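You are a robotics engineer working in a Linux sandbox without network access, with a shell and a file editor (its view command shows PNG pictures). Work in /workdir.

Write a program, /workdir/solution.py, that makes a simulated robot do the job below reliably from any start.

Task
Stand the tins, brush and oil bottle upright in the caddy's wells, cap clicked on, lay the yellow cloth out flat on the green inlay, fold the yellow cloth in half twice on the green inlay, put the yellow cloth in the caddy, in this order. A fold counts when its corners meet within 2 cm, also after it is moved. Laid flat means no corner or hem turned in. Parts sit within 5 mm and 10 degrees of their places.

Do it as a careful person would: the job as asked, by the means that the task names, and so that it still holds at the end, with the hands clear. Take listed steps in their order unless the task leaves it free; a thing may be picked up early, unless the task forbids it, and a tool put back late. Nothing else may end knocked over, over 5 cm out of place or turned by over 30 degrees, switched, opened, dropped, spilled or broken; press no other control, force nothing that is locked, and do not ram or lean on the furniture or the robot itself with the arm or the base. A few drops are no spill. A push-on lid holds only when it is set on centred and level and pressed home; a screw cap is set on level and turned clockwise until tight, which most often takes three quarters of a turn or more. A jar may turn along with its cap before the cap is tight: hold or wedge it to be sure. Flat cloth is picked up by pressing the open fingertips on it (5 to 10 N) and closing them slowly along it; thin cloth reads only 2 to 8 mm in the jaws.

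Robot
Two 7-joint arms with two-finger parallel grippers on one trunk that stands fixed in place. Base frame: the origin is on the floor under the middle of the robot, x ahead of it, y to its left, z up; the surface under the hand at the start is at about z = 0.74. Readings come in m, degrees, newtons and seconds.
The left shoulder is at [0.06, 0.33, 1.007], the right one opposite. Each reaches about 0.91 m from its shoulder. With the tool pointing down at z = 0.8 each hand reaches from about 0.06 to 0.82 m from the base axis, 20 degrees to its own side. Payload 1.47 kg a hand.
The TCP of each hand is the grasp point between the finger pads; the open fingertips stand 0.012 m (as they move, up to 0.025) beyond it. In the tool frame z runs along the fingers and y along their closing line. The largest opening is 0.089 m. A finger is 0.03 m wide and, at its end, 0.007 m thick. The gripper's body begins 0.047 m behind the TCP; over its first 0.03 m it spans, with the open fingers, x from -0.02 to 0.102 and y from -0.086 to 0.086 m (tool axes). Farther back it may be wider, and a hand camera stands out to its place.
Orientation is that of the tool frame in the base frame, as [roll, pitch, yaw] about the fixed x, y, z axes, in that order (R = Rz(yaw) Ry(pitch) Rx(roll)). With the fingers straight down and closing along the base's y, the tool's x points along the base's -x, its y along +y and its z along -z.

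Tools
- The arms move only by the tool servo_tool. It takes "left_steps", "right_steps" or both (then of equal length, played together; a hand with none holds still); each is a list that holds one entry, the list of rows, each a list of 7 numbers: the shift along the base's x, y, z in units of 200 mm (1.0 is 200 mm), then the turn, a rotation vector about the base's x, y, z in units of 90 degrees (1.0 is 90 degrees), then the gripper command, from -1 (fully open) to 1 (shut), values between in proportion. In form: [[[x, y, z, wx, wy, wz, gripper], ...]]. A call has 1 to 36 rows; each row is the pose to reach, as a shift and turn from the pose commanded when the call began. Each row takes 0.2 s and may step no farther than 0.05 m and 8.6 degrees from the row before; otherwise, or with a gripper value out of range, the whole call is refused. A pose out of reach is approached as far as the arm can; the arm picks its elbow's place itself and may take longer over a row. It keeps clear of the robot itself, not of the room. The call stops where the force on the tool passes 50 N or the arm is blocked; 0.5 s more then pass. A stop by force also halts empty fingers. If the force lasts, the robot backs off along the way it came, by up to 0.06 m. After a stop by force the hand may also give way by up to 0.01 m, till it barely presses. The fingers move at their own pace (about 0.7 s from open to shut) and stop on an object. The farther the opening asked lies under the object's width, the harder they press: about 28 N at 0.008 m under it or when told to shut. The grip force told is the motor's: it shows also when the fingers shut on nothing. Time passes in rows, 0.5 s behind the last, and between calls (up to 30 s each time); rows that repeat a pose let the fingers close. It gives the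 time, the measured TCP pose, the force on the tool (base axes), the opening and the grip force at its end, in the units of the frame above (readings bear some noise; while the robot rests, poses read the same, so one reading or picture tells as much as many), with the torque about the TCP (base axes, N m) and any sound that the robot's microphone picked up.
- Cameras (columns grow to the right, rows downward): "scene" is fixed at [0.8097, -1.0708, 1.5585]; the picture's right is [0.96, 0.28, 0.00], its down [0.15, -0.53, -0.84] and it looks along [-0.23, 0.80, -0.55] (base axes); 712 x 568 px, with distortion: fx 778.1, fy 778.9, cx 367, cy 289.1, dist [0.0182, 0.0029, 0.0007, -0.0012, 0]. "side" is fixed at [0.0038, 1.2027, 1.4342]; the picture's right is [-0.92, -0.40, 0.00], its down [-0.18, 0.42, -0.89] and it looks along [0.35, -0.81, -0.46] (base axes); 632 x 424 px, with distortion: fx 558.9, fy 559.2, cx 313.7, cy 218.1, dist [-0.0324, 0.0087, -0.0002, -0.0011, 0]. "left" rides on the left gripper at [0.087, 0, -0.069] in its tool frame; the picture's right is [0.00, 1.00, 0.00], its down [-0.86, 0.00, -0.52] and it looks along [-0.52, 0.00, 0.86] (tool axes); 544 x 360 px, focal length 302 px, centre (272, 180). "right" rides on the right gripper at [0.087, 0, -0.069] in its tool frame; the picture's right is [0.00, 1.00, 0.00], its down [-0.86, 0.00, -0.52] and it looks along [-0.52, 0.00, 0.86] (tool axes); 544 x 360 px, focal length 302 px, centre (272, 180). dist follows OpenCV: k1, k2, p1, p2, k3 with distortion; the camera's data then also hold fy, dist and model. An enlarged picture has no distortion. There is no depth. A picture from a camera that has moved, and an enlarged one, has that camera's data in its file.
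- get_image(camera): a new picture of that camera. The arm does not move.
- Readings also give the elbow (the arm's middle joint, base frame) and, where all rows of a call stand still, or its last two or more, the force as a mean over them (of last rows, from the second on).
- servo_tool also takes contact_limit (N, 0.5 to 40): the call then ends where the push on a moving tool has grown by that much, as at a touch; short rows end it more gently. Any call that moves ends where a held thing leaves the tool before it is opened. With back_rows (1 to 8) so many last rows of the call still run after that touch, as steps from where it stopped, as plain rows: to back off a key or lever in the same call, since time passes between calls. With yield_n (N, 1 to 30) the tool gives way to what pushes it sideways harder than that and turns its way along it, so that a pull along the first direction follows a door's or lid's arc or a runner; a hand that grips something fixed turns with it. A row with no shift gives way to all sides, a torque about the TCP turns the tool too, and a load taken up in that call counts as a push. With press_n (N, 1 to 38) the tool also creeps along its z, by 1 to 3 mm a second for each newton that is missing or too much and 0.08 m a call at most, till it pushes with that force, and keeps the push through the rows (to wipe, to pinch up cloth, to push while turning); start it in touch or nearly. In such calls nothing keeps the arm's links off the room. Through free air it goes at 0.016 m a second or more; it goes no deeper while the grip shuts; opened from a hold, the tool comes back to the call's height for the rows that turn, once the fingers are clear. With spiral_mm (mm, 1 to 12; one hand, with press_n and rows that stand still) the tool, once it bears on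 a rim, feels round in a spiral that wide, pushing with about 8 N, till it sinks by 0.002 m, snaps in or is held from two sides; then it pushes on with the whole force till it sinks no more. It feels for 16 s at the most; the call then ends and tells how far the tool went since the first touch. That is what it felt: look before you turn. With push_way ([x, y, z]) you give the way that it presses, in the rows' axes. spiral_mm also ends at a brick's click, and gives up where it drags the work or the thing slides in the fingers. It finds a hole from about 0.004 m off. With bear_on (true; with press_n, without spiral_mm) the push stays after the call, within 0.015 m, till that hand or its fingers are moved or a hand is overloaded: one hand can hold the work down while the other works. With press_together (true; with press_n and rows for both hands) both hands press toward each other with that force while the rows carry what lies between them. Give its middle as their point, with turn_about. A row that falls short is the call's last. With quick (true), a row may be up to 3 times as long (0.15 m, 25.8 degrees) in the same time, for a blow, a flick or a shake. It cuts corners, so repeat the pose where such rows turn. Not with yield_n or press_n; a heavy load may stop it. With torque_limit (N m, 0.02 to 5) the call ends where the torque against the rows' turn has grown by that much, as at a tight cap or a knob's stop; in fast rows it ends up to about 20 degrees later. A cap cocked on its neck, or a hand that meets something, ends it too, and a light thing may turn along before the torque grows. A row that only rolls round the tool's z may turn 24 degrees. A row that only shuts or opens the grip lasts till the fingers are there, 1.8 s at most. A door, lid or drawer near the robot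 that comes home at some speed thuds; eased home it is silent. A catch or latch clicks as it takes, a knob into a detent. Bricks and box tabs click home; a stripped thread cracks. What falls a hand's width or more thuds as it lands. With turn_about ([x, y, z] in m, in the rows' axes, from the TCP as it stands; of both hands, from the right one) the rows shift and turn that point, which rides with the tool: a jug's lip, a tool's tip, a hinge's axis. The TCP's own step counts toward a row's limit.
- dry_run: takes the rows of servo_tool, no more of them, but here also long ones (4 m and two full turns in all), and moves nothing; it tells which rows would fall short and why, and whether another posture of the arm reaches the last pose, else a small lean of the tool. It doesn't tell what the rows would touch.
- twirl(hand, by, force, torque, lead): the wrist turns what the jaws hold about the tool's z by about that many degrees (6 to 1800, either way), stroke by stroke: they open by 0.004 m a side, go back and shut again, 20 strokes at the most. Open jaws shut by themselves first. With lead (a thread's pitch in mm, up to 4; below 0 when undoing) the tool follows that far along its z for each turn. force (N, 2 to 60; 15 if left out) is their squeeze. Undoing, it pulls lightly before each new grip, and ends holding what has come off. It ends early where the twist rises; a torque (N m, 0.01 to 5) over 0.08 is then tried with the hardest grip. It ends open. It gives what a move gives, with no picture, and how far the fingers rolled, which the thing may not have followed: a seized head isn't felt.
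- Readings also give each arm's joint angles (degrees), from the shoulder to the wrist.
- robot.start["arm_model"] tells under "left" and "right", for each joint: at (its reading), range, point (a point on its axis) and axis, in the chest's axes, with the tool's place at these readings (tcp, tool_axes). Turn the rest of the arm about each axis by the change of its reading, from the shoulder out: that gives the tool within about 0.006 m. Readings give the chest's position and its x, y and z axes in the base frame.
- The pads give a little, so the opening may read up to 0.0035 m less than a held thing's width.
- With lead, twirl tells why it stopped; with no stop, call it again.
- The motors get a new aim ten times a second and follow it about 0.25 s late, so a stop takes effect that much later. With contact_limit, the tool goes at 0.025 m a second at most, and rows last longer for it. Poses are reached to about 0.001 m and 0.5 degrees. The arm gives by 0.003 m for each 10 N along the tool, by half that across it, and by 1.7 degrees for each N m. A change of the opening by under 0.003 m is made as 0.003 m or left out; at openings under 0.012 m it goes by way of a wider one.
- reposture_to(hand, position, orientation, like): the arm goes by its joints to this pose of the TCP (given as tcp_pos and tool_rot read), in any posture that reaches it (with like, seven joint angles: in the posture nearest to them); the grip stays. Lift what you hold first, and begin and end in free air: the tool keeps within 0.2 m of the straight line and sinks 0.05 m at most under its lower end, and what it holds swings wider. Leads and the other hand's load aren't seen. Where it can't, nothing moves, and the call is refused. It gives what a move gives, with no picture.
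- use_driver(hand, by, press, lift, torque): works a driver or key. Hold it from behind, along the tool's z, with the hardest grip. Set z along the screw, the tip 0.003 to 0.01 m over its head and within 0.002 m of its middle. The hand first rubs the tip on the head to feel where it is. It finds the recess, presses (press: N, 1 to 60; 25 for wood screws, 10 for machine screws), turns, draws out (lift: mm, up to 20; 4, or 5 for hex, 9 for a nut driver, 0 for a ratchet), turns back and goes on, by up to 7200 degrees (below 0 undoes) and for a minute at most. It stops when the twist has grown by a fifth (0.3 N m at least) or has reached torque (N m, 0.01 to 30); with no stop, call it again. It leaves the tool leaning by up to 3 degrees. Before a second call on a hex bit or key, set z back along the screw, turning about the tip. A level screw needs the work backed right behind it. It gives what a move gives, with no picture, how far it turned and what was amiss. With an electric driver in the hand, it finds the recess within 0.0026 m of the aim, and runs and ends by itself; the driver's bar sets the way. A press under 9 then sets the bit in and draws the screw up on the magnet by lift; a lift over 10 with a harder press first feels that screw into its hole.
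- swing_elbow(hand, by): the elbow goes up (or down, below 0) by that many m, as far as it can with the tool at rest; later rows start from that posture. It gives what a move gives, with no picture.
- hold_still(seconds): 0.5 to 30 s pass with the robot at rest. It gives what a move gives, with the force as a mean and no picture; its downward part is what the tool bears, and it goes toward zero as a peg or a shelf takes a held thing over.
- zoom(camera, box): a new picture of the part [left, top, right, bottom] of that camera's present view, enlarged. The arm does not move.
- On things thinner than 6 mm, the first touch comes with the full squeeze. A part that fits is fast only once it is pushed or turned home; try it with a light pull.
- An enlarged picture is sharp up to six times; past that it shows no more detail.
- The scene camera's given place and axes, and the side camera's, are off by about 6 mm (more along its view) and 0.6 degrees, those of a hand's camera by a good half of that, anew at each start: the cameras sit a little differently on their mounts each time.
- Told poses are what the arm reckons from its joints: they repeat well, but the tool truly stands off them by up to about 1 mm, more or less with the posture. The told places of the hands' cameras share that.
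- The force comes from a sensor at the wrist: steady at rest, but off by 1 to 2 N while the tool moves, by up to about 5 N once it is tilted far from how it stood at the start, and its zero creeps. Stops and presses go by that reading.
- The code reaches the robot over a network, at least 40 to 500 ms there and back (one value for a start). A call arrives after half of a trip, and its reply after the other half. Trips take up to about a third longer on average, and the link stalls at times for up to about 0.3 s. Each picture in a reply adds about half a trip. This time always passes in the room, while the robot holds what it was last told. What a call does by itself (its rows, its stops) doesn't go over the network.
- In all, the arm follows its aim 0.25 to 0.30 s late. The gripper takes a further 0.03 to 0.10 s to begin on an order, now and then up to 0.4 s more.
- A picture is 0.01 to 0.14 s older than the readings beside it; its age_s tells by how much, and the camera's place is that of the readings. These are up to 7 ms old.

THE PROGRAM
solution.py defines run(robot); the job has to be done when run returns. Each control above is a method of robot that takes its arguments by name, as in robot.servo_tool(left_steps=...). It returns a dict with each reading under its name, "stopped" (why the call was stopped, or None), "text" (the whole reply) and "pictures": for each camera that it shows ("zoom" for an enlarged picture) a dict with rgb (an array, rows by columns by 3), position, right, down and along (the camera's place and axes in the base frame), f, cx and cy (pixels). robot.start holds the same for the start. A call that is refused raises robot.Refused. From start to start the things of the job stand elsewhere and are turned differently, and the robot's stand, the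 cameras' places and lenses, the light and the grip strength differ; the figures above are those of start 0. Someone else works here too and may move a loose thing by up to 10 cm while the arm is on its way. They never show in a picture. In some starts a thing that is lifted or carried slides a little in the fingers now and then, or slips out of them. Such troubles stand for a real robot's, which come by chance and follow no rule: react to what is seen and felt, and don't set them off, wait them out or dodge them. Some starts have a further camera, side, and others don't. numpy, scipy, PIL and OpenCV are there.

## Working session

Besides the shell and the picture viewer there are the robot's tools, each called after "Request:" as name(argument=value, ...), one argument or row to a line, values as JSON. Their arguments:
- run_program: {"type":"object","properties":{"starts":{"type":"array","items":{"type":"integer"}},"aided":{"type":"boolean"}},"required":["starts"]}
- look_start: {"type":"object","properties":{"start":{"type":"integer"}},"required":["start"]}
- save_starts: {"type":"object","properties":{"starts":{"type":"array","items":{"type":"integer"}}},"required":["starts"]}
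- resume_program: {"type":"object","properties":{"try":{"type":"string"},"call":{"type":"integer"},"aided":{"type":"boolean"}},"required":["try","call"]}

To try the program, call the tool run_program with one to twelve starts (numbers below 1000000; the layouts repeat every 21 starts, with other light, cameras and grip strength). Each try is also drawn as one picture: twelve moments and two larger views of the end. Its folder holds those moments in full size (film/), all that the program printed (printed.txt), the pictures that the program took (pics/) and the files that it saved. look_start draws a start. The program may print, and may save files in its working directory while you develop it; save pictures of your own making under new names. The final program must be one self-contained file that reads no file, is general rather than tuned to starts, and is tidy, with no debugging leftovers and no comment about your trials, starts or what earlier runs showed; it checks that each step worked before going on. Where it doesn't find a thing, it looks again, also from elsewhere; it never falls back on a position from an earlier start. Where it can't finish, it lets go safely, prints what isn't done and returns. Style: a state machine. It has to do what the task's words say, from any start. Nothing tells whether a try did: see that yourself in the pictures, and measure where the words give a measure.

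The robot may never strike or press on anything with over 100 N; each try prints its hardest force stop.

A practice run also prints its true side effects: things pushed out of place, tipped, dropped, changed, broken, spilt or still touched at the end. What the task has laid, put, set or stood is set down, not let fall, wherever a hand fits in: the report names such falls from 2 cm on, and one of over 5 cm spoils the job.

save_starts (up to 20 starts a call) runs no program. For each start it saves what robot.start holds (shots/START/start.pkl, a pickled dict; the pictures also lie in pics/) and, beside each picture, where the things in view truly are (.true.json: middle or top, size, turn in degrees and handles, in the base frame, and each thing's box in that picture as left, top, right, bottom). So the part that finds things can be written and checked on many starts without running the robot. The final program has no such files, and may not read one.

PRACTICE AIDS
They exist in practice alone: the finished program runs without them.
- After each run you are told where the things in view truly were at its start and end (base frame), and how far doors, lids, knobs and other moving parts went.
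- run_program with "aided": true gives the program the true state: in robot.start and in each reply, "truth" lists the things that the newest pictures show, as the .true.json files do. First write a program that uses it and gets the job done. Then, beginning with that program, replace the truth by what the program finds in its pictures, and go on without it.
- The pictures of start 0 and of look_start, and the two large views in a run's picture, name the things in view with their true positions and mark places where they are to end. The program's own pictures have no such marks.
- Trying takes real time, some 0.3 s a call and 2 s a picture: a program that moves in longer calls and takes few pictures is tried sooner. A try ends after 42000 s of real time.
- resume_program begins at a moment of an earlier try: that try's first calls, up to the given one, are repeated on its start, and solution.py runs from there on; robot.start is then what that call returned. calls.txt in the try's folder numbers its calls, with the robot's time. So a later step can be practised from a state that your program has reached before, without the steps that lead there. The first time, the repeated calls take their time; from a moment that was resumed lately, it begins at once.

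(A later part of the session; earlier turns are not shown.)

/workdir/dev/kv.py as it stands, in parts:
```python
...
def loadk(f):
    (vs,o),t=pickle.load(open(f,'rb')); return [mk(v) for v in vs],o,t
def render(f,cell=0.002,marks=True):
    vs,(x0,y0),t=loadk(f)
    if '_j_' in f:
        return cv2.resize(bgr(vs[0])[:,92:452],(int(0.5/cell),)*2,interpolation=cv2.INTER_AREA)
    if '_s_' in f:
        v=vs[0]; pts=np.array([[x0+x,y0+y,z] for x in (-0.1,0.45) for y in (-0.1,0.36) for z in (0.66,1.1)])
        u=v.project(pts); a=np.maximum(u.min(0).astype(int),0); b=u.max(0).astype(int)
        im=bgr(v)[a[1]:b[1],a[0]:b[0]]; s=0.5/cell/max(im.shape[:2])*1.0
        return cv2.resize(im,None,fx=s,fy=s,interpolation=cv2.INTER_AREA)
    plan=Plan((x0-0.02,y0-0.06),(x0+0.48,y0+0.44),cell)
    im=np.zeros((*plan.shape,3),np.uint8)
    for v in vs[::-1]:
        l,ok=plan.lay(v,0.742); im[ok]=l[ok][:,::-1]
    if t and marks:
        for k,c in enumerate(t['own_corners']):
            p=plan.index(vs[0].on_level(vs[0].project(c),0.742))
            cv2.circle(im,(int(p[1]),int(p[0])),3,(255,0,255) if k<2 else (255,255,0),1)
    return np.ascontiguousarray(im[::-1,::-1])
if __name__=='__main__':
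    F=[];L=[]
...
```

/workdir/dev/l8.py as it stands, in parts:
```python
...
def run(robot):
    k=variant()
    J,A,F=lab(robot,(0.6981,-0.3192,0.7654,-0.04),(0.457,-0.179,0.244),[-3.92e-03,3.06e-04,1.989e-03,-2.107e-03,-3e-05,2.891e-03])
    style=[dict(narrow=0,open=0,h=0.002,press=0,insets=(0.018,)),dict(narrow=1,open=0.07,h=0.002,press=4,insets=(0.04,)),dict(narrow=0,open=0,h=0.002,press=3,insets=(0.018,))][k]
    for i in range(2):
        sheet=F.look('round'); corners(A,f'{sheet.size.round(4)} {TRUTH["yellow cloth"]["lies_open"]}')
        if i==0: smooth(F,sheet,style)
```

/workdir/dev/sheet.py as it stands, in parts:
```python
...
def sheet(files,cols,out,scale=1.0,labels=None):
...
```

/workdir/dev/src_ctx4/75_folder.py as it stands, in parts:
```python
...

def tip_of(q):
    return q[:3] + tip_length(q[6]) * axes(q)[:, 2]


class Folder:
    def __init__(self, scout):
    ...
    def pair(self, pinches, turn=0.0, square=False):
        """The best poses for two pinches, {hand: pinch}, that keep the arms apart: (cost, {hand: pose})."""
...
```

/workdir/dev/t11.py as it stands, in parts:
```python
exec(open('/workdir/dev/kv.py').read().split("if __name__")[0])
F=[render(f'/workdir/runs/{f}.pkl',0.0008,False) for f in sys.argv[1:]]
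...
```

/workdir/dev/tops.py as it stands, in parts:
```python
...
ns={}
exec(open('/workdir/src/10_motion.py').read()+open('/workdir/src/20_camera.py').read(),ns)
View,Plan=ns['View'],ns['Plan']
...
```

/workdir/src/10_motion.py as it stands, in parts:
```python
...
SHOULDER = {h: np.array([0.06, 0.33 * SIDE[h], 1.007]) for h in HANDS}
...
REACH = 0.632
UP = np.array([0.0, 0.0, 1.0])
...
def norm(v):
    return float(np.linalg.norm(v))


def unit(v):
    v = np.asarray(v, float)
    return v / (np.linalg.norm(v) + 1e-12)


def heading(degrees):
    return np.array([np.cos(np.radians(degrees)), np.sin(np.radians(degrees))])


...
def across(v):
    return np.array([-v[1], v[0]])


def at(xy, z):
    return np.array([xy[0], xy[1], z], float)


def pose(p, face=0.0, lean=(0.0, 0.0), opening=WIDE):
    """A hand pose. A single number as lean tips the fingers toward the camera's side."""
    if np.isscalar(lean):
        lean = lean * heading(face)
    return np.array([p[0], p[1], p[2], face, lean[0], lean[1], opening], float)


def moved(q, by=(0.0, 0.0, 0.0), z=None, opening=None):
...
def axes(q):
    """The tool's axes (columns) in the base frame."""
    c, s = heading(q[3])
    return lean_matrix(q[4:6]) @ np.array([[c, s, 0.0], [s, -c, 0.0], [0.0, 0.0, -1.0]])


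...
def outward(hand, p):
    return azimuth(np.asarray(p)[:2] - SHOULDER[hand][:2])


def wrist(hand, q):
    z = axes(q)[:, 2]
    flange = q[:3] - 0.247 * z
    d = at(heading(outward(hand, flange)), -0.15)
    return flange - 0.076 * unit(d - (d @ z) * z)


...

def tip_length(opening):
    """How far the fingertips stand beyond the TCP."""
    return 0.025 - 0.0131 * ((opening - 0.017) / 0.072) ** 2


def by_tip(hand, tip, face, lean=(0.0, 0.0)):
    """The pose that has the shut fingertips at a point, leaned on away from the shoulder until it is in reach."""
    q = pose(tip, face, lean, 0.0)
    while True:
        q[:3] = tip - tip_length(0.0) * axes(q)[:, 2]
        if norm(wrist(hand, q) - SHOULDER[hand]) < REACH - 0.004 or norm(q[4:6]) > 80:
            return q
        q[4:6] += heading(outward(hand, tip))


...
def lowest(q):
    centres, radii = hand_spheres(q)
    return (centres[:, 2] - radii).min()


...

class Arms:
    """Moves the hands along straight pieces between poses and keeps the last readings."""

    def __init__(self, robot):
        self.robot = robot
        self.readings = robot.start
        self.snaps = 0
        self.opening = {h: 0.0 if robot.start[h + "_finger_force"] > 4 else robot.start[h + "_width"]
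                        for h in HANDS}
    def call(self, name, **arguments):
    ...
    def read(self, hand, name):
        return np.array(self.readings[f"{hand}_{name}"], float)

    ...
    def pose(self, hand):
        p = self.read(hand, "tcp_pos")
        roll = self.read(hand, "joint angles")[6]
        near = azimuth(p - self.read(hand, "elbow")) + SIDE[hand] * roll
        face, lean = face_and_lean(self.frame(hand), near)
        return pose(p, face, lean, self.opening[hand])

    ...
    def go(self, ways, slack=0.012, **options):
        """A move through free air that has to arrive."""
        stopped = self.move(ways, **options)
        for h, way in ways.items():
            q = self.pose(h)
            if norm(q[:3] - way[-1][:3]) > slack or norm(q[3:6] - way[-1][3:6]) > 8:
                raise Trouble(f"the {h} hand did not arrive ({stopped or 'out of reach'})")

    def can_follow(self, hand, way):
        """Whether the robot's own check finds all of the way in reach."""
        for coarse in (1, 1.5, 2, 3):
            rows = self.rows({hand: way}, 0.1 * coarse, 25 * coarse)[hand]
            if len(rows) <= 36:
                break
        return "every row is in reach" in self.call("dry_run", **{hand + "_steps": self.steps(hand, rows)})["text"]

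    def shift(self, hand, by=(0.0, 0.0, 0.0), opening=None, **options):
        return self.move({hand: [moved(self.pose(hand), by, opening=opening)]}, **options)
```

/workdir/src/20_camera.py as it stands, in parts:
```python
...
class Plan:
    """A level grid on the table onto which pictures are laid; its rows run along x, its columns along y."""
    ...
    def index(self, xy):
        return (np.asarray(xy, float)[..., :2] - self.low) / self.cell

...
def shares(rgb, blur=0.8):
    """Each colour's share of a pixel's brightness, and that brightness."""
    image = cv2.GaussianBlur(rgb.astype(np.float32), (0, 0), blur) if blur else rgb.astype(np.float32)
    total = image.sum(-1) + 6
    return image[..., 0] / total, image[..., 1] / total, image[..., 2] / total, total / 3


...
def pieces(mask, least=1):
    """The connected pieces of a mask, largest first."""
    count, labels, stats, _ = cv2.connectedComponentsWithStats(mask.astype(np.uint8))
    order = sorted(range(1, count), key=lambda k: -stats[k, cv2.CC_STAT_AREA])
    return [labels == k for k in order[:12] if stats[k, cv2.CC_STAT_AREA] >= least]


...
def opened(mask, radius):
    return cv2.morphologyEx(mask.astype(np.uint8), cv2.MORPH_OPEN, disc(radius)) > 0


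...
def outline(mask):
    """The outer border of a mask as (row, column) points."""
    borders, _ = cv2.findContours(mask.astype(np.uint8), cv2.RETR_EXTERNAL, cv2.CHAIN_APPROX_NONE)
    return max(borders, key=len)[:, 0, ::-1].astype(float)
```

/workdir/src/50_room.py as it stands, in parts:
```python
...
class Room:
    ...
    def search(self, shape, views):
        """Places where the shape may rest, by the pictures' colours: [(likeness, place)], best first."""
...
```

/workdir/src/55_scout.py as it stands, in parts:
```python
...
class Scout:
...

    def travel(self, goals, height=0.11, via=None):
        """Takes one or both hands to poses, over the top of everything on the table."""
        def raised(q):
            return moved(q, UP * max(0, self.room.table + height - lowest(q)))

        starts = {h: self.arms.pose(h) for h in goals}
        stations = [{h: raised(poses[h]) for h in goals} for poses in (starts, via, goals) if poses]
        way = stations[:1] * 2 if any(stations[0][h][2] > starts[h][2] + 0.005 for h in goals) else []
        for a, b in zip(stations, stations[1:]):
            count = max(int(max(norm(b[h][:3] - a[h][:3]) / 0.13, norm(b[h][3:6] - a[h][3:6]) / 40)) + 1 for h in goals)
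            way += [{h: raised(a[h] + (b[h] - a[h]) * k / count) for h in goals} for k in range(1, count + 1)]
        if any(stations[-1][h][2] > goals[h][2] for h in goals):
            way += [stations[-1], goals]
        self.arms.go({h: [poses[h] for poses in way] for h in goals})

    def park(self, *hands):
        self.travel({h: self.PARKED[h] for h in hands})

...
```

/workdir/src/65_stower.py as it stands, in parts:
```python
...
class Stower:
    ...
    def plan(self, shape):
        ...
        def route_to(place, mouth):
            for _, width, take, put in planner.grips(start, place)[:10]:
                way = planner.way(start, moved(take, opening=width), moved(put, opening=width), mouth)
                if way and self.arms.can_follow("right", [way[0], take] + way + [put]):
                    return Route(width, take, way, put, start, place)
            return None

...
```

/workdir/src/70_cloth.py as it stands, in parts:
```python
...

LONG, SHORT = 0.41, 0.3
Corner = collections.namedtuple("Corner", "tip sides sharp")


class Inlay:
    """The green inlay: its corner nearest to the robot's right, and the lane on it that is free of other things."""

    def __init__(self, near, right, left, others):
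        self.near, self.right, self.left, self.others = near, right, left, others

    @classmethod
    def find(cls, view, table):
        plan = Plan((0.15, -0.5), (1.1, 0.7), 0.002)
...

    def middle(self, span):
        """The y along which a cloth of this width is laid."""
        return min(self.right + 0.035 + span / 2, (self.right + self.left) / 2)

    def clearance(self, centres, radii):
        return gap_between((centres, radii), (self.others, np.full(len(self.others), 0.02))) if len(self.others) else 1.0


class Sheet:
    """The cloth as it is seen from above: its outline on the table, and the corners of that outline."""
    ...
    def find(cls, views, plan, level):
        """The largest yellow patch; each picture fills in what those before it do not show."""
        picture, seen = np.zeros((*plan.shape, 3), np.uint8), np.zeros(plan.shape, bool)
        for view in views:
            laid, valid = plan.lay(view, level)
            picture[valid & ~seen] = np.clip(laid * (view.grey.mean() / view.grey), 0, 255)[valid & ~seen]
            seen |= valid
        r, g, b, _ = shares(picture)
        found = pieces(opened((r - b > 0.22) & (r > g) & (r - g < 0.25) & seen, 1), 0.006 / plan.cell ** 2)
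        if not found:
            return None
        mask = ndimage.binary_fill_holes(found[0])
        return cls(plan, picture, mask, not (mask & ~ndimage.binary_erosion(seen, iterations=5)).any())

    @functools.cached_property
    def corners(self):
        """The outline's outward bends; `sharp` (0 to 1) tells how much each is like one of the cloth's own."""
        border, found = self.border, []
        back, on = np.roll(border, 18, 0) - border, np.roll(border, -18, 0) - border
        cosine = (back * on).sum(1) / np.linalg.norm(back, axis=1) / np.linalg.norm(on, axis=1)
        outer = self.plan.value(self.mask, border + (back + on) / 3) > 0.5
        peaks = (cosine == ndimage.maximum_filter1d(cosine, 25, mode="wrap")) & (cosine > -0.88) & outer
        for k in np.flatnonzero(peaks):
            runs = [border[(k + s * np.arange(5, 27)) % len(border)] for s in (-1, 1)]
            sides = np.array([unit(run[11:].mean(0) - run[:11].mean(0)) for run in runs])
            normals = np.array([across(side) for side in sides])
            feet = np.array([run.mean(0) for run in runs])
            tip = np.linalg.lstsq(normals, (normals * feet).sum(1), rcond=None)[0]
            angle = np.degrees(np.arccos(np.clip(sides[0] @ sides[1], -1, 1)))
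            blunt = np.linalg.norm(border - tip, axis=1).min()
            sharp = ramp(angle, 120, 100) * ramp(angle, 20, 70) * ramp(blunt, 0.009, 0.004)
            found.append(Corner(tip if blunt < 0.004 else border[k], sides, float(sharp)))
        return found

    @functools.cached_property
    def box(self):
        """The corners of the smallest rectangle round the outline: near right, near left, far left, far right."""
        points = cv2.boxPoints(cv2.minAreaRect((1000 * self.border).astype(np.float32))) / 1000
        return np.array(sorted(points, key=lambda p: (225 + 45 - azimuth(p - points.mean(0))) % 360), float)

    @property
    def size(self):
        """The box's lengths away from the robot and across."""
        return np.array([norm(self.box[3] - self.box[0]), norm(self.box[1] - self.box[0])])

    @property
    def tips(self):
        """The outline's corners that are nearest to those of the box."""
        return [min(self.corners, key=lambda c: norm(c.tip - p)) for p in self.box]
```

View /workdir/dev/a.png

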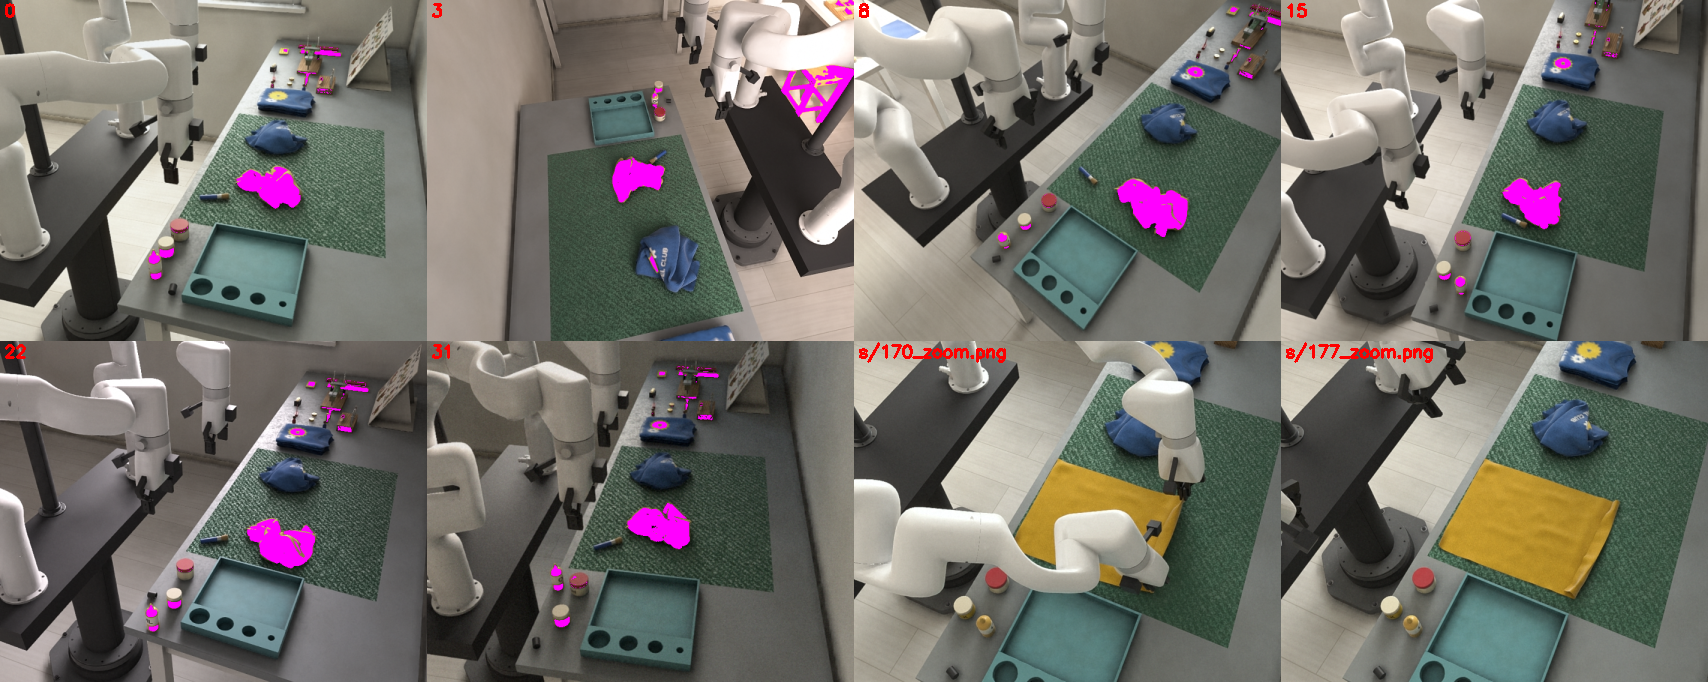

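```bash
cd /workdir && python - <<'E'
s=open('src/10_motion.py').read()
old=s[s.index("    def can_follow"):s.index("    def shift")]
new='''    def can_follow(self, ways):
        """Whether the robot's own check finds all of the ways in reach."""
        for coarse in (1, 1.5, 2, 3):
            rows = self.rows(ways, 0.1 * coarse, 25 * coarse)
            if all(len(part) <= 36 for part in rows.values()):
                break
        steps = {h + "_steps": self.steps(h, part[:36]) for h, part in rows.items()}
        return "every row is in reach" in self.call("dry_run", **steps)["text"]

'''
s=s.replace(old,new)
s=s.replace('''def tip_length(opening):''','''def drawn_in(hand, q):
    """The pose, brought toward the shoulder as far as is needed to reach it."""
    excess = norm(wrist(hand, q) - SHOULDER[hand]) - REACH + 0.01
    return moved(q, at(-max(excess, 0) * heading(outward(hand, q)), 0))


def tip_length(opening):''')
s=s.replace('''def by_tip(hand''','''def tip_of(q):
    return q[:3] + tip_length(q[6]) * axes(q)[:, 2]


def by_tip(hand''')
s=s.replace('''class Arms:''','''def by_hand(stations):
    """A list of {hand: pose} as {hand: [poses]}."""
    return {h: [poses[h] for poses in stations] for h in stations[0]}


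class Arms:''')
open('src/10_motion.py','w').write(s)
s=open('src/65_stower.py').read()
s=s.replace('self.arms.can_follow("right", [way[0], take] + way + [put])','self.arms.can_follow({"right": [way[0], take] + way + [put]})')
open('src/65_stower.py','w').write(s)
s=open('src/55_scout.py').read()
old=s[s.index("    def travel"):s.index("    def park")]
new='''    def way_to(self, goals, height=0.11, via=None):
        """The stations that take one or both hands to poses, over the top of everything on the table."""
        def raised(q):
            return moved(q, UP * max(0, self.room.table + height - lowest(q)))

        starts = {h: self.arms.pose(h) for h in goals}
        stations = [{h: raised(poses[h]) for h in goals} for poses in (starts, via, goals) if poses]
        way = stations[:1] * 2 if any(stations[0][h][2] > starts[h][2] + 0.005 for h in goals) else []
        for a, b in zip(stations, stations[1:]):
            count = max(int(max(norm(b[h][:3] - a[h][:3]) / 0.13, norm(b[h][3:6] - a[h][3:6]) / 40)) + 1 for h in goals)
            way += [{h: drawn_in(h, raised(a[h] + (b[h] - a[h]) * k / count)) for h in goals} for k in range(1, count)]
            way += [b]
        if any(stations[-1][h][2] > goals[h][2] for h in goals):
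            way += [stations[-1], goals]
        return way

    def travel(self, goals, height=0.11):
        self.arms.go(by_hand(self.way_to(goals, height)))

'''
s=s.replace(old,new)
open('src/55_scout.py','w').write(s)

s=open('src/70_cloth.py').read()
s=s.replace("LONG, SHORT = 0.41, 0.3\n","LONG, SHORT = 0.413, 0.3\nFARTHEST = 0.858\n")
old=s[s.index("    def middle(self, span)"):s.index("    def clearance")]
new='''    def middle(self, span):
        """The y along which a cloth of this width is laid: well onto the inlay, as far as the right arm reaches."""
        handy = np.sqrt((FARTHEST - 0.015) ** 2 - (self.near + LONG - SHOULDER["right"][0]) ** 2) + SHOULDER["right"][1]
        return min(np.clip(handy, self.right + 0.02, self.right + 0.05) + span / 2, (self.right + self.left) / 2)

'''
s=s.replace(old,new)
s=s.replace('''        r, g, b, _ = shares(picture)
        found = pieces(opened((r - b > 0.22) & (r > g) & (r - g < 0.25) & seen, 1), 0.006 / plan.cell ** 2)
''','''        found = pieces(opened(cloth_coloured(picture) & seen, 1), 0.006 / plan.cell ** 2)
''')
s=s.replace('''class Inlay:''','''def cloth_coloured(rgb):
    r, g, b, _ = shares(rgb)
    return (r - b > 0.22) & (r > g) & (r - g < 0.25)


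class Inlay:''')
s=s[:s.index("    @property\n    def size")]+'''    @functools.cached_property
    def quad(self):
        """Like the box, but with each side laid along the outline."""
        sides = []
        for a, b in zip(self.box, np.roll(self.box, -1, 0)):
            share = (self.border - a) @ (b - a) / norm(b - a) ** 2
            depth = np.abs((self.border - a) @ across(unit(b - a)))
            points = self.border[(np.abs(share - 0.5) < 0.43) & (depth < 0.045)]
            if len(points) < 500 * norm(b - a):
                return self.box
            fit = cv2.fitLine((1000 * points).astype(np.float32), cv2.DIST_HUBER, 1.5, 0.01, 0.001).ravel()
            sides.append((*across(fit[:2]), across(fit[:2]) @ fit[2:] / 1000))
        return np.array([np.linalg.solve(pair[:, :2], pair[:, 2]) for pair in np.stack([np.roll(sides, 1, 0), sides], 1)])

    def point(self, ahead, aside):
        """A point by its shares of the way from the near side to the far one, and from the right to the left."""
        return np.array([(1 - ahead) * (1 - aside), (1 - ahead) * aside, ahead * aside, ahead * (1 - aside)]) @ self.quad

    def length(self, aside=0.5):
        return norm(self.point(1, aside) - self.point(0, aside))

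    def width(self, ahead=0.5):
        return norm(self.point(ahead, 1) - self.point(ahead, 0))

    def off_outline(self, xy):
        return float(np.linalg.norm(self.border - xy, axis=1).min())

    @property
    def nearly_open(self):
        return self.area > max(0.76 * LONG * SHORT, 0.93 * self.length() * self.width())

    def shortfalls(self):
        """How much is missing of the whole cloth at the places (ahead, aside) of its far end, sides and corners."""
        length, width = (LONG, SHORT) if self.length() > self.width() else (SHORT, LONG)
        missing = {(1, aside): length - self.length(aside) for aside in (0.2, 0.8)}
        missing.update({(ahead, aside): width - self.width(ahead) for ahead in (0.3, 0.7) for aside in (0, 1)})
        missing.update({place: self.off_outline(self.point(*place)) for place in itertools.product((0, 1), (0, 1))})
        return missing

    @property
    def flat(self):
        return self.area > 0.96 * LONG * SHORT and max(self.shortfalls().values()) < 0.009
'''
open('src/70_cloth.py','w').write(s)
E
cat > dev/t13.py <<'E'
exec(open('/workdir/dev/kv.py').read().split("if __name__")[0])
def sheet_of(f):
    vs,(x0,y0),t=loadk(f)
    plan=Plan((x0-0.1,y0-0.3),(x0+0.62,y0+0.6),0.001)
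    return Sheet.find(vs,plan,0.742),t,(x0,y0)
if __name__=='__main__':
  for f in sorted(glob.glob(f'/workdir/runs/{sys.argv[1]}/k*.pkl')):
    if not re.search(sys.argv[2],os.path.basename(f)): continue
    S,t,_=sheet_of(f)
    if t['lies_open']<float(sys.argv[3]): continue
    print(f[14:-4],t['lies_open'],round(S.area/LONG/SHORT,3),int(S.nearly_open),int(S.flat),[round(v*1000) for v in S.shortfalls().values()],[round((c[2]-0.741)*1000) for c in t['own_corners']])
E
python dev/t13.py '0[12]*' round 0.7
```

```text
010_start10/k09_round3 0.86 0.855 1 0 [-1, 8, 36, 36, 48, 48, 7, 8, 6, 3] [0, 0, 23, 16]
010_start10/k12_round4 0.9 0.89 1 0 [-2, -3, 34, 34, 37, 37, 6, 6, 2, 3] [15, 18, 9, 0]
010_start10/k15_round5 0.89 0.879 1 0 [8, -1, 34, 34, 36, 36, 3, 10, 1, 1] [8, 21, 8, -14]
010_start10/k18_round6 0.78 0.774 1 0 [48, 51, 35, 35, 42, 42, 5, 3, 3, 3] [0, 0, 6, 2]
010_start20/k14_round6 0.89 0.916 1 0 [26, 31, 0, 0, 12, 12, 7, 7, 1, 0] [10, 2, 0, 0]
011_start1/k06_round2 0.86 0.865 1 0 [28, 51, 8, 8, 12, 12, 7, 1, 0, 5] [12, 2, 2, 23]
011_start1/k09_round3 0.88 0.87 1 0 [54, 27, 7, 7, 14, 14, 7, 3, 1, 17] [30, 15, 5, 0]
011_start1/k12_round4 0.98 0.979 1 1 [9, -1, 3, 3, 6, 6, 6, 7, 3, 4] [10, 0, 5, 15]
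011_start14/k06_round2 0.88 0.874 1 0 [20, 54, 6, 6, 6, 6, 10, 2, 0, 3] [13, 0, 0, 3]
011_start14/k09_round3 0.89 0.87 1 0 [1, 3, 48, 48, 30, 30, 2, 2, 9, 2] [18, 0, 0, 4]
011_start5/k03_round1 0.84 0.825 1 0 [31, 49, 29, 29, 13, 13, 9, 4, 3, 14] [16, 47, 12, 0]
011_start5/k06_round2 0.98 0.967 1 0 [3, 4, 5, 5, 10, 10, 5, 6, 9, 3] [0, 2, 28, 0]
024_start5/k00_round 0.98 0.975 1 1 [2, 2, 3, 3, 9, 9, 5, 6, 8, 3] [0, 2, 28, 0]
024_start5/k03_round 0.96 0.957 1 0 [21, 10, 3, 3, 3, 3, 6, 7, 6, 1] [0, 0, 12, 0]
024_start5/k06_round 0.9 0.896 1 0 [51, 29, 4, 4, 4, 4, 2, 12, 6, 0] [0, 0, 11, 0]
024_start5/k08_round 0.91 0.913 1 0 [37, 26, 3, 3, 5, 5, 6, 2, 13, 4] [2, 4, 5, 11]
024_start5/k10_round 0.93 0.926 1 0 [29, 28, 3, 3, 5, 5, 4, 6, 0, 5] [0, 0, 6, 10]
025_start5/k00_round 0.93 0.925 1 0 [30, 28, 3, 3, 5, 5, 4, 7, 0, 5] [0, 0, 6, 10]
026_start5/k00_round 0.93 0.926 1 0 [30, 28, 3, 3, 5, 5, 4, 6, 0, 5] [0, 0, 6, 10]
026_start5/k01_round 0.93 0.917 1 0 [33, 31, 2, 2, 6, 6, 4, 8, 0, 6] [0, 0, 4, 15]
027_start5/k00_round 0.93 0.925 1 0 [30, 28, 3, 3, 5, 5, 4, 7, 0, 5] [0, 0, 6, 10]
027_start5/k01_round 0.96 0.962 1 0 [17, 1, 3, 3, 9, 9, 3, 10, 1, 4] [0, 0, 13, 0]
```

```bash
cd /workdir && cat > dev/t14.py <<'E'
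exec(open('/workdir/dev/t13.py').read().split("if __name__")[0].replace('.split("if __name__")[0])','')) if 0 else None
import sys; sys.path.insert(0,'/workdir/dev')
from t13 import *
def draw(f,scale=1.0):
    S,t,(x0,y0)=sheet_of(f); im=S.picture[...,::-1].copy()
    q=S.plan.index(S.quad)[:,::-1]
    cv2.polylines(im,[np.round(q*8).astype(np.int32)],True,(0,0,255),1,cv2.LINE_AA,3)
    if t:
        for c in t['own_corners']: cv2.circle(im,tuple(np.round(S.plan.index(np.array(c))[::-1]).astype(int)),1,(255,0,0),-1)
    a=np.maximum(S.plan.index(S.border.min(0)-0.015).astype(int),0); b=S.plan.index(S.border.max(0)+0.015).astype(int)
    im=np.ascontiguousarray(im[a[0]:b[0],a[1]:b[1]][::-1,::-1])
    return cv2.resize(im,None,fx=scale,fy=scale,interpolation=cv2.INTER_CUBIC if scale>1 else cv2.INTER_AREA)
if __name__=='__main__':
    fs=[g for a in sys.argv[3:] for g in sorted(glob.glob('/workdir/runs/'+a))]
    sheet([draw(f,float(sys.argv[2])) for f in fs],int(sys.argv[1]),'/workdir/dev/a.png',1,[f[18:-4] for f in fs])
E
sed -i 1d dev/t14.py; python dev/t14.py 3 1.4 '024_start5/k00*' '011_start1/k12*' '024_start5/k03*'
```

```text
(no output)
```

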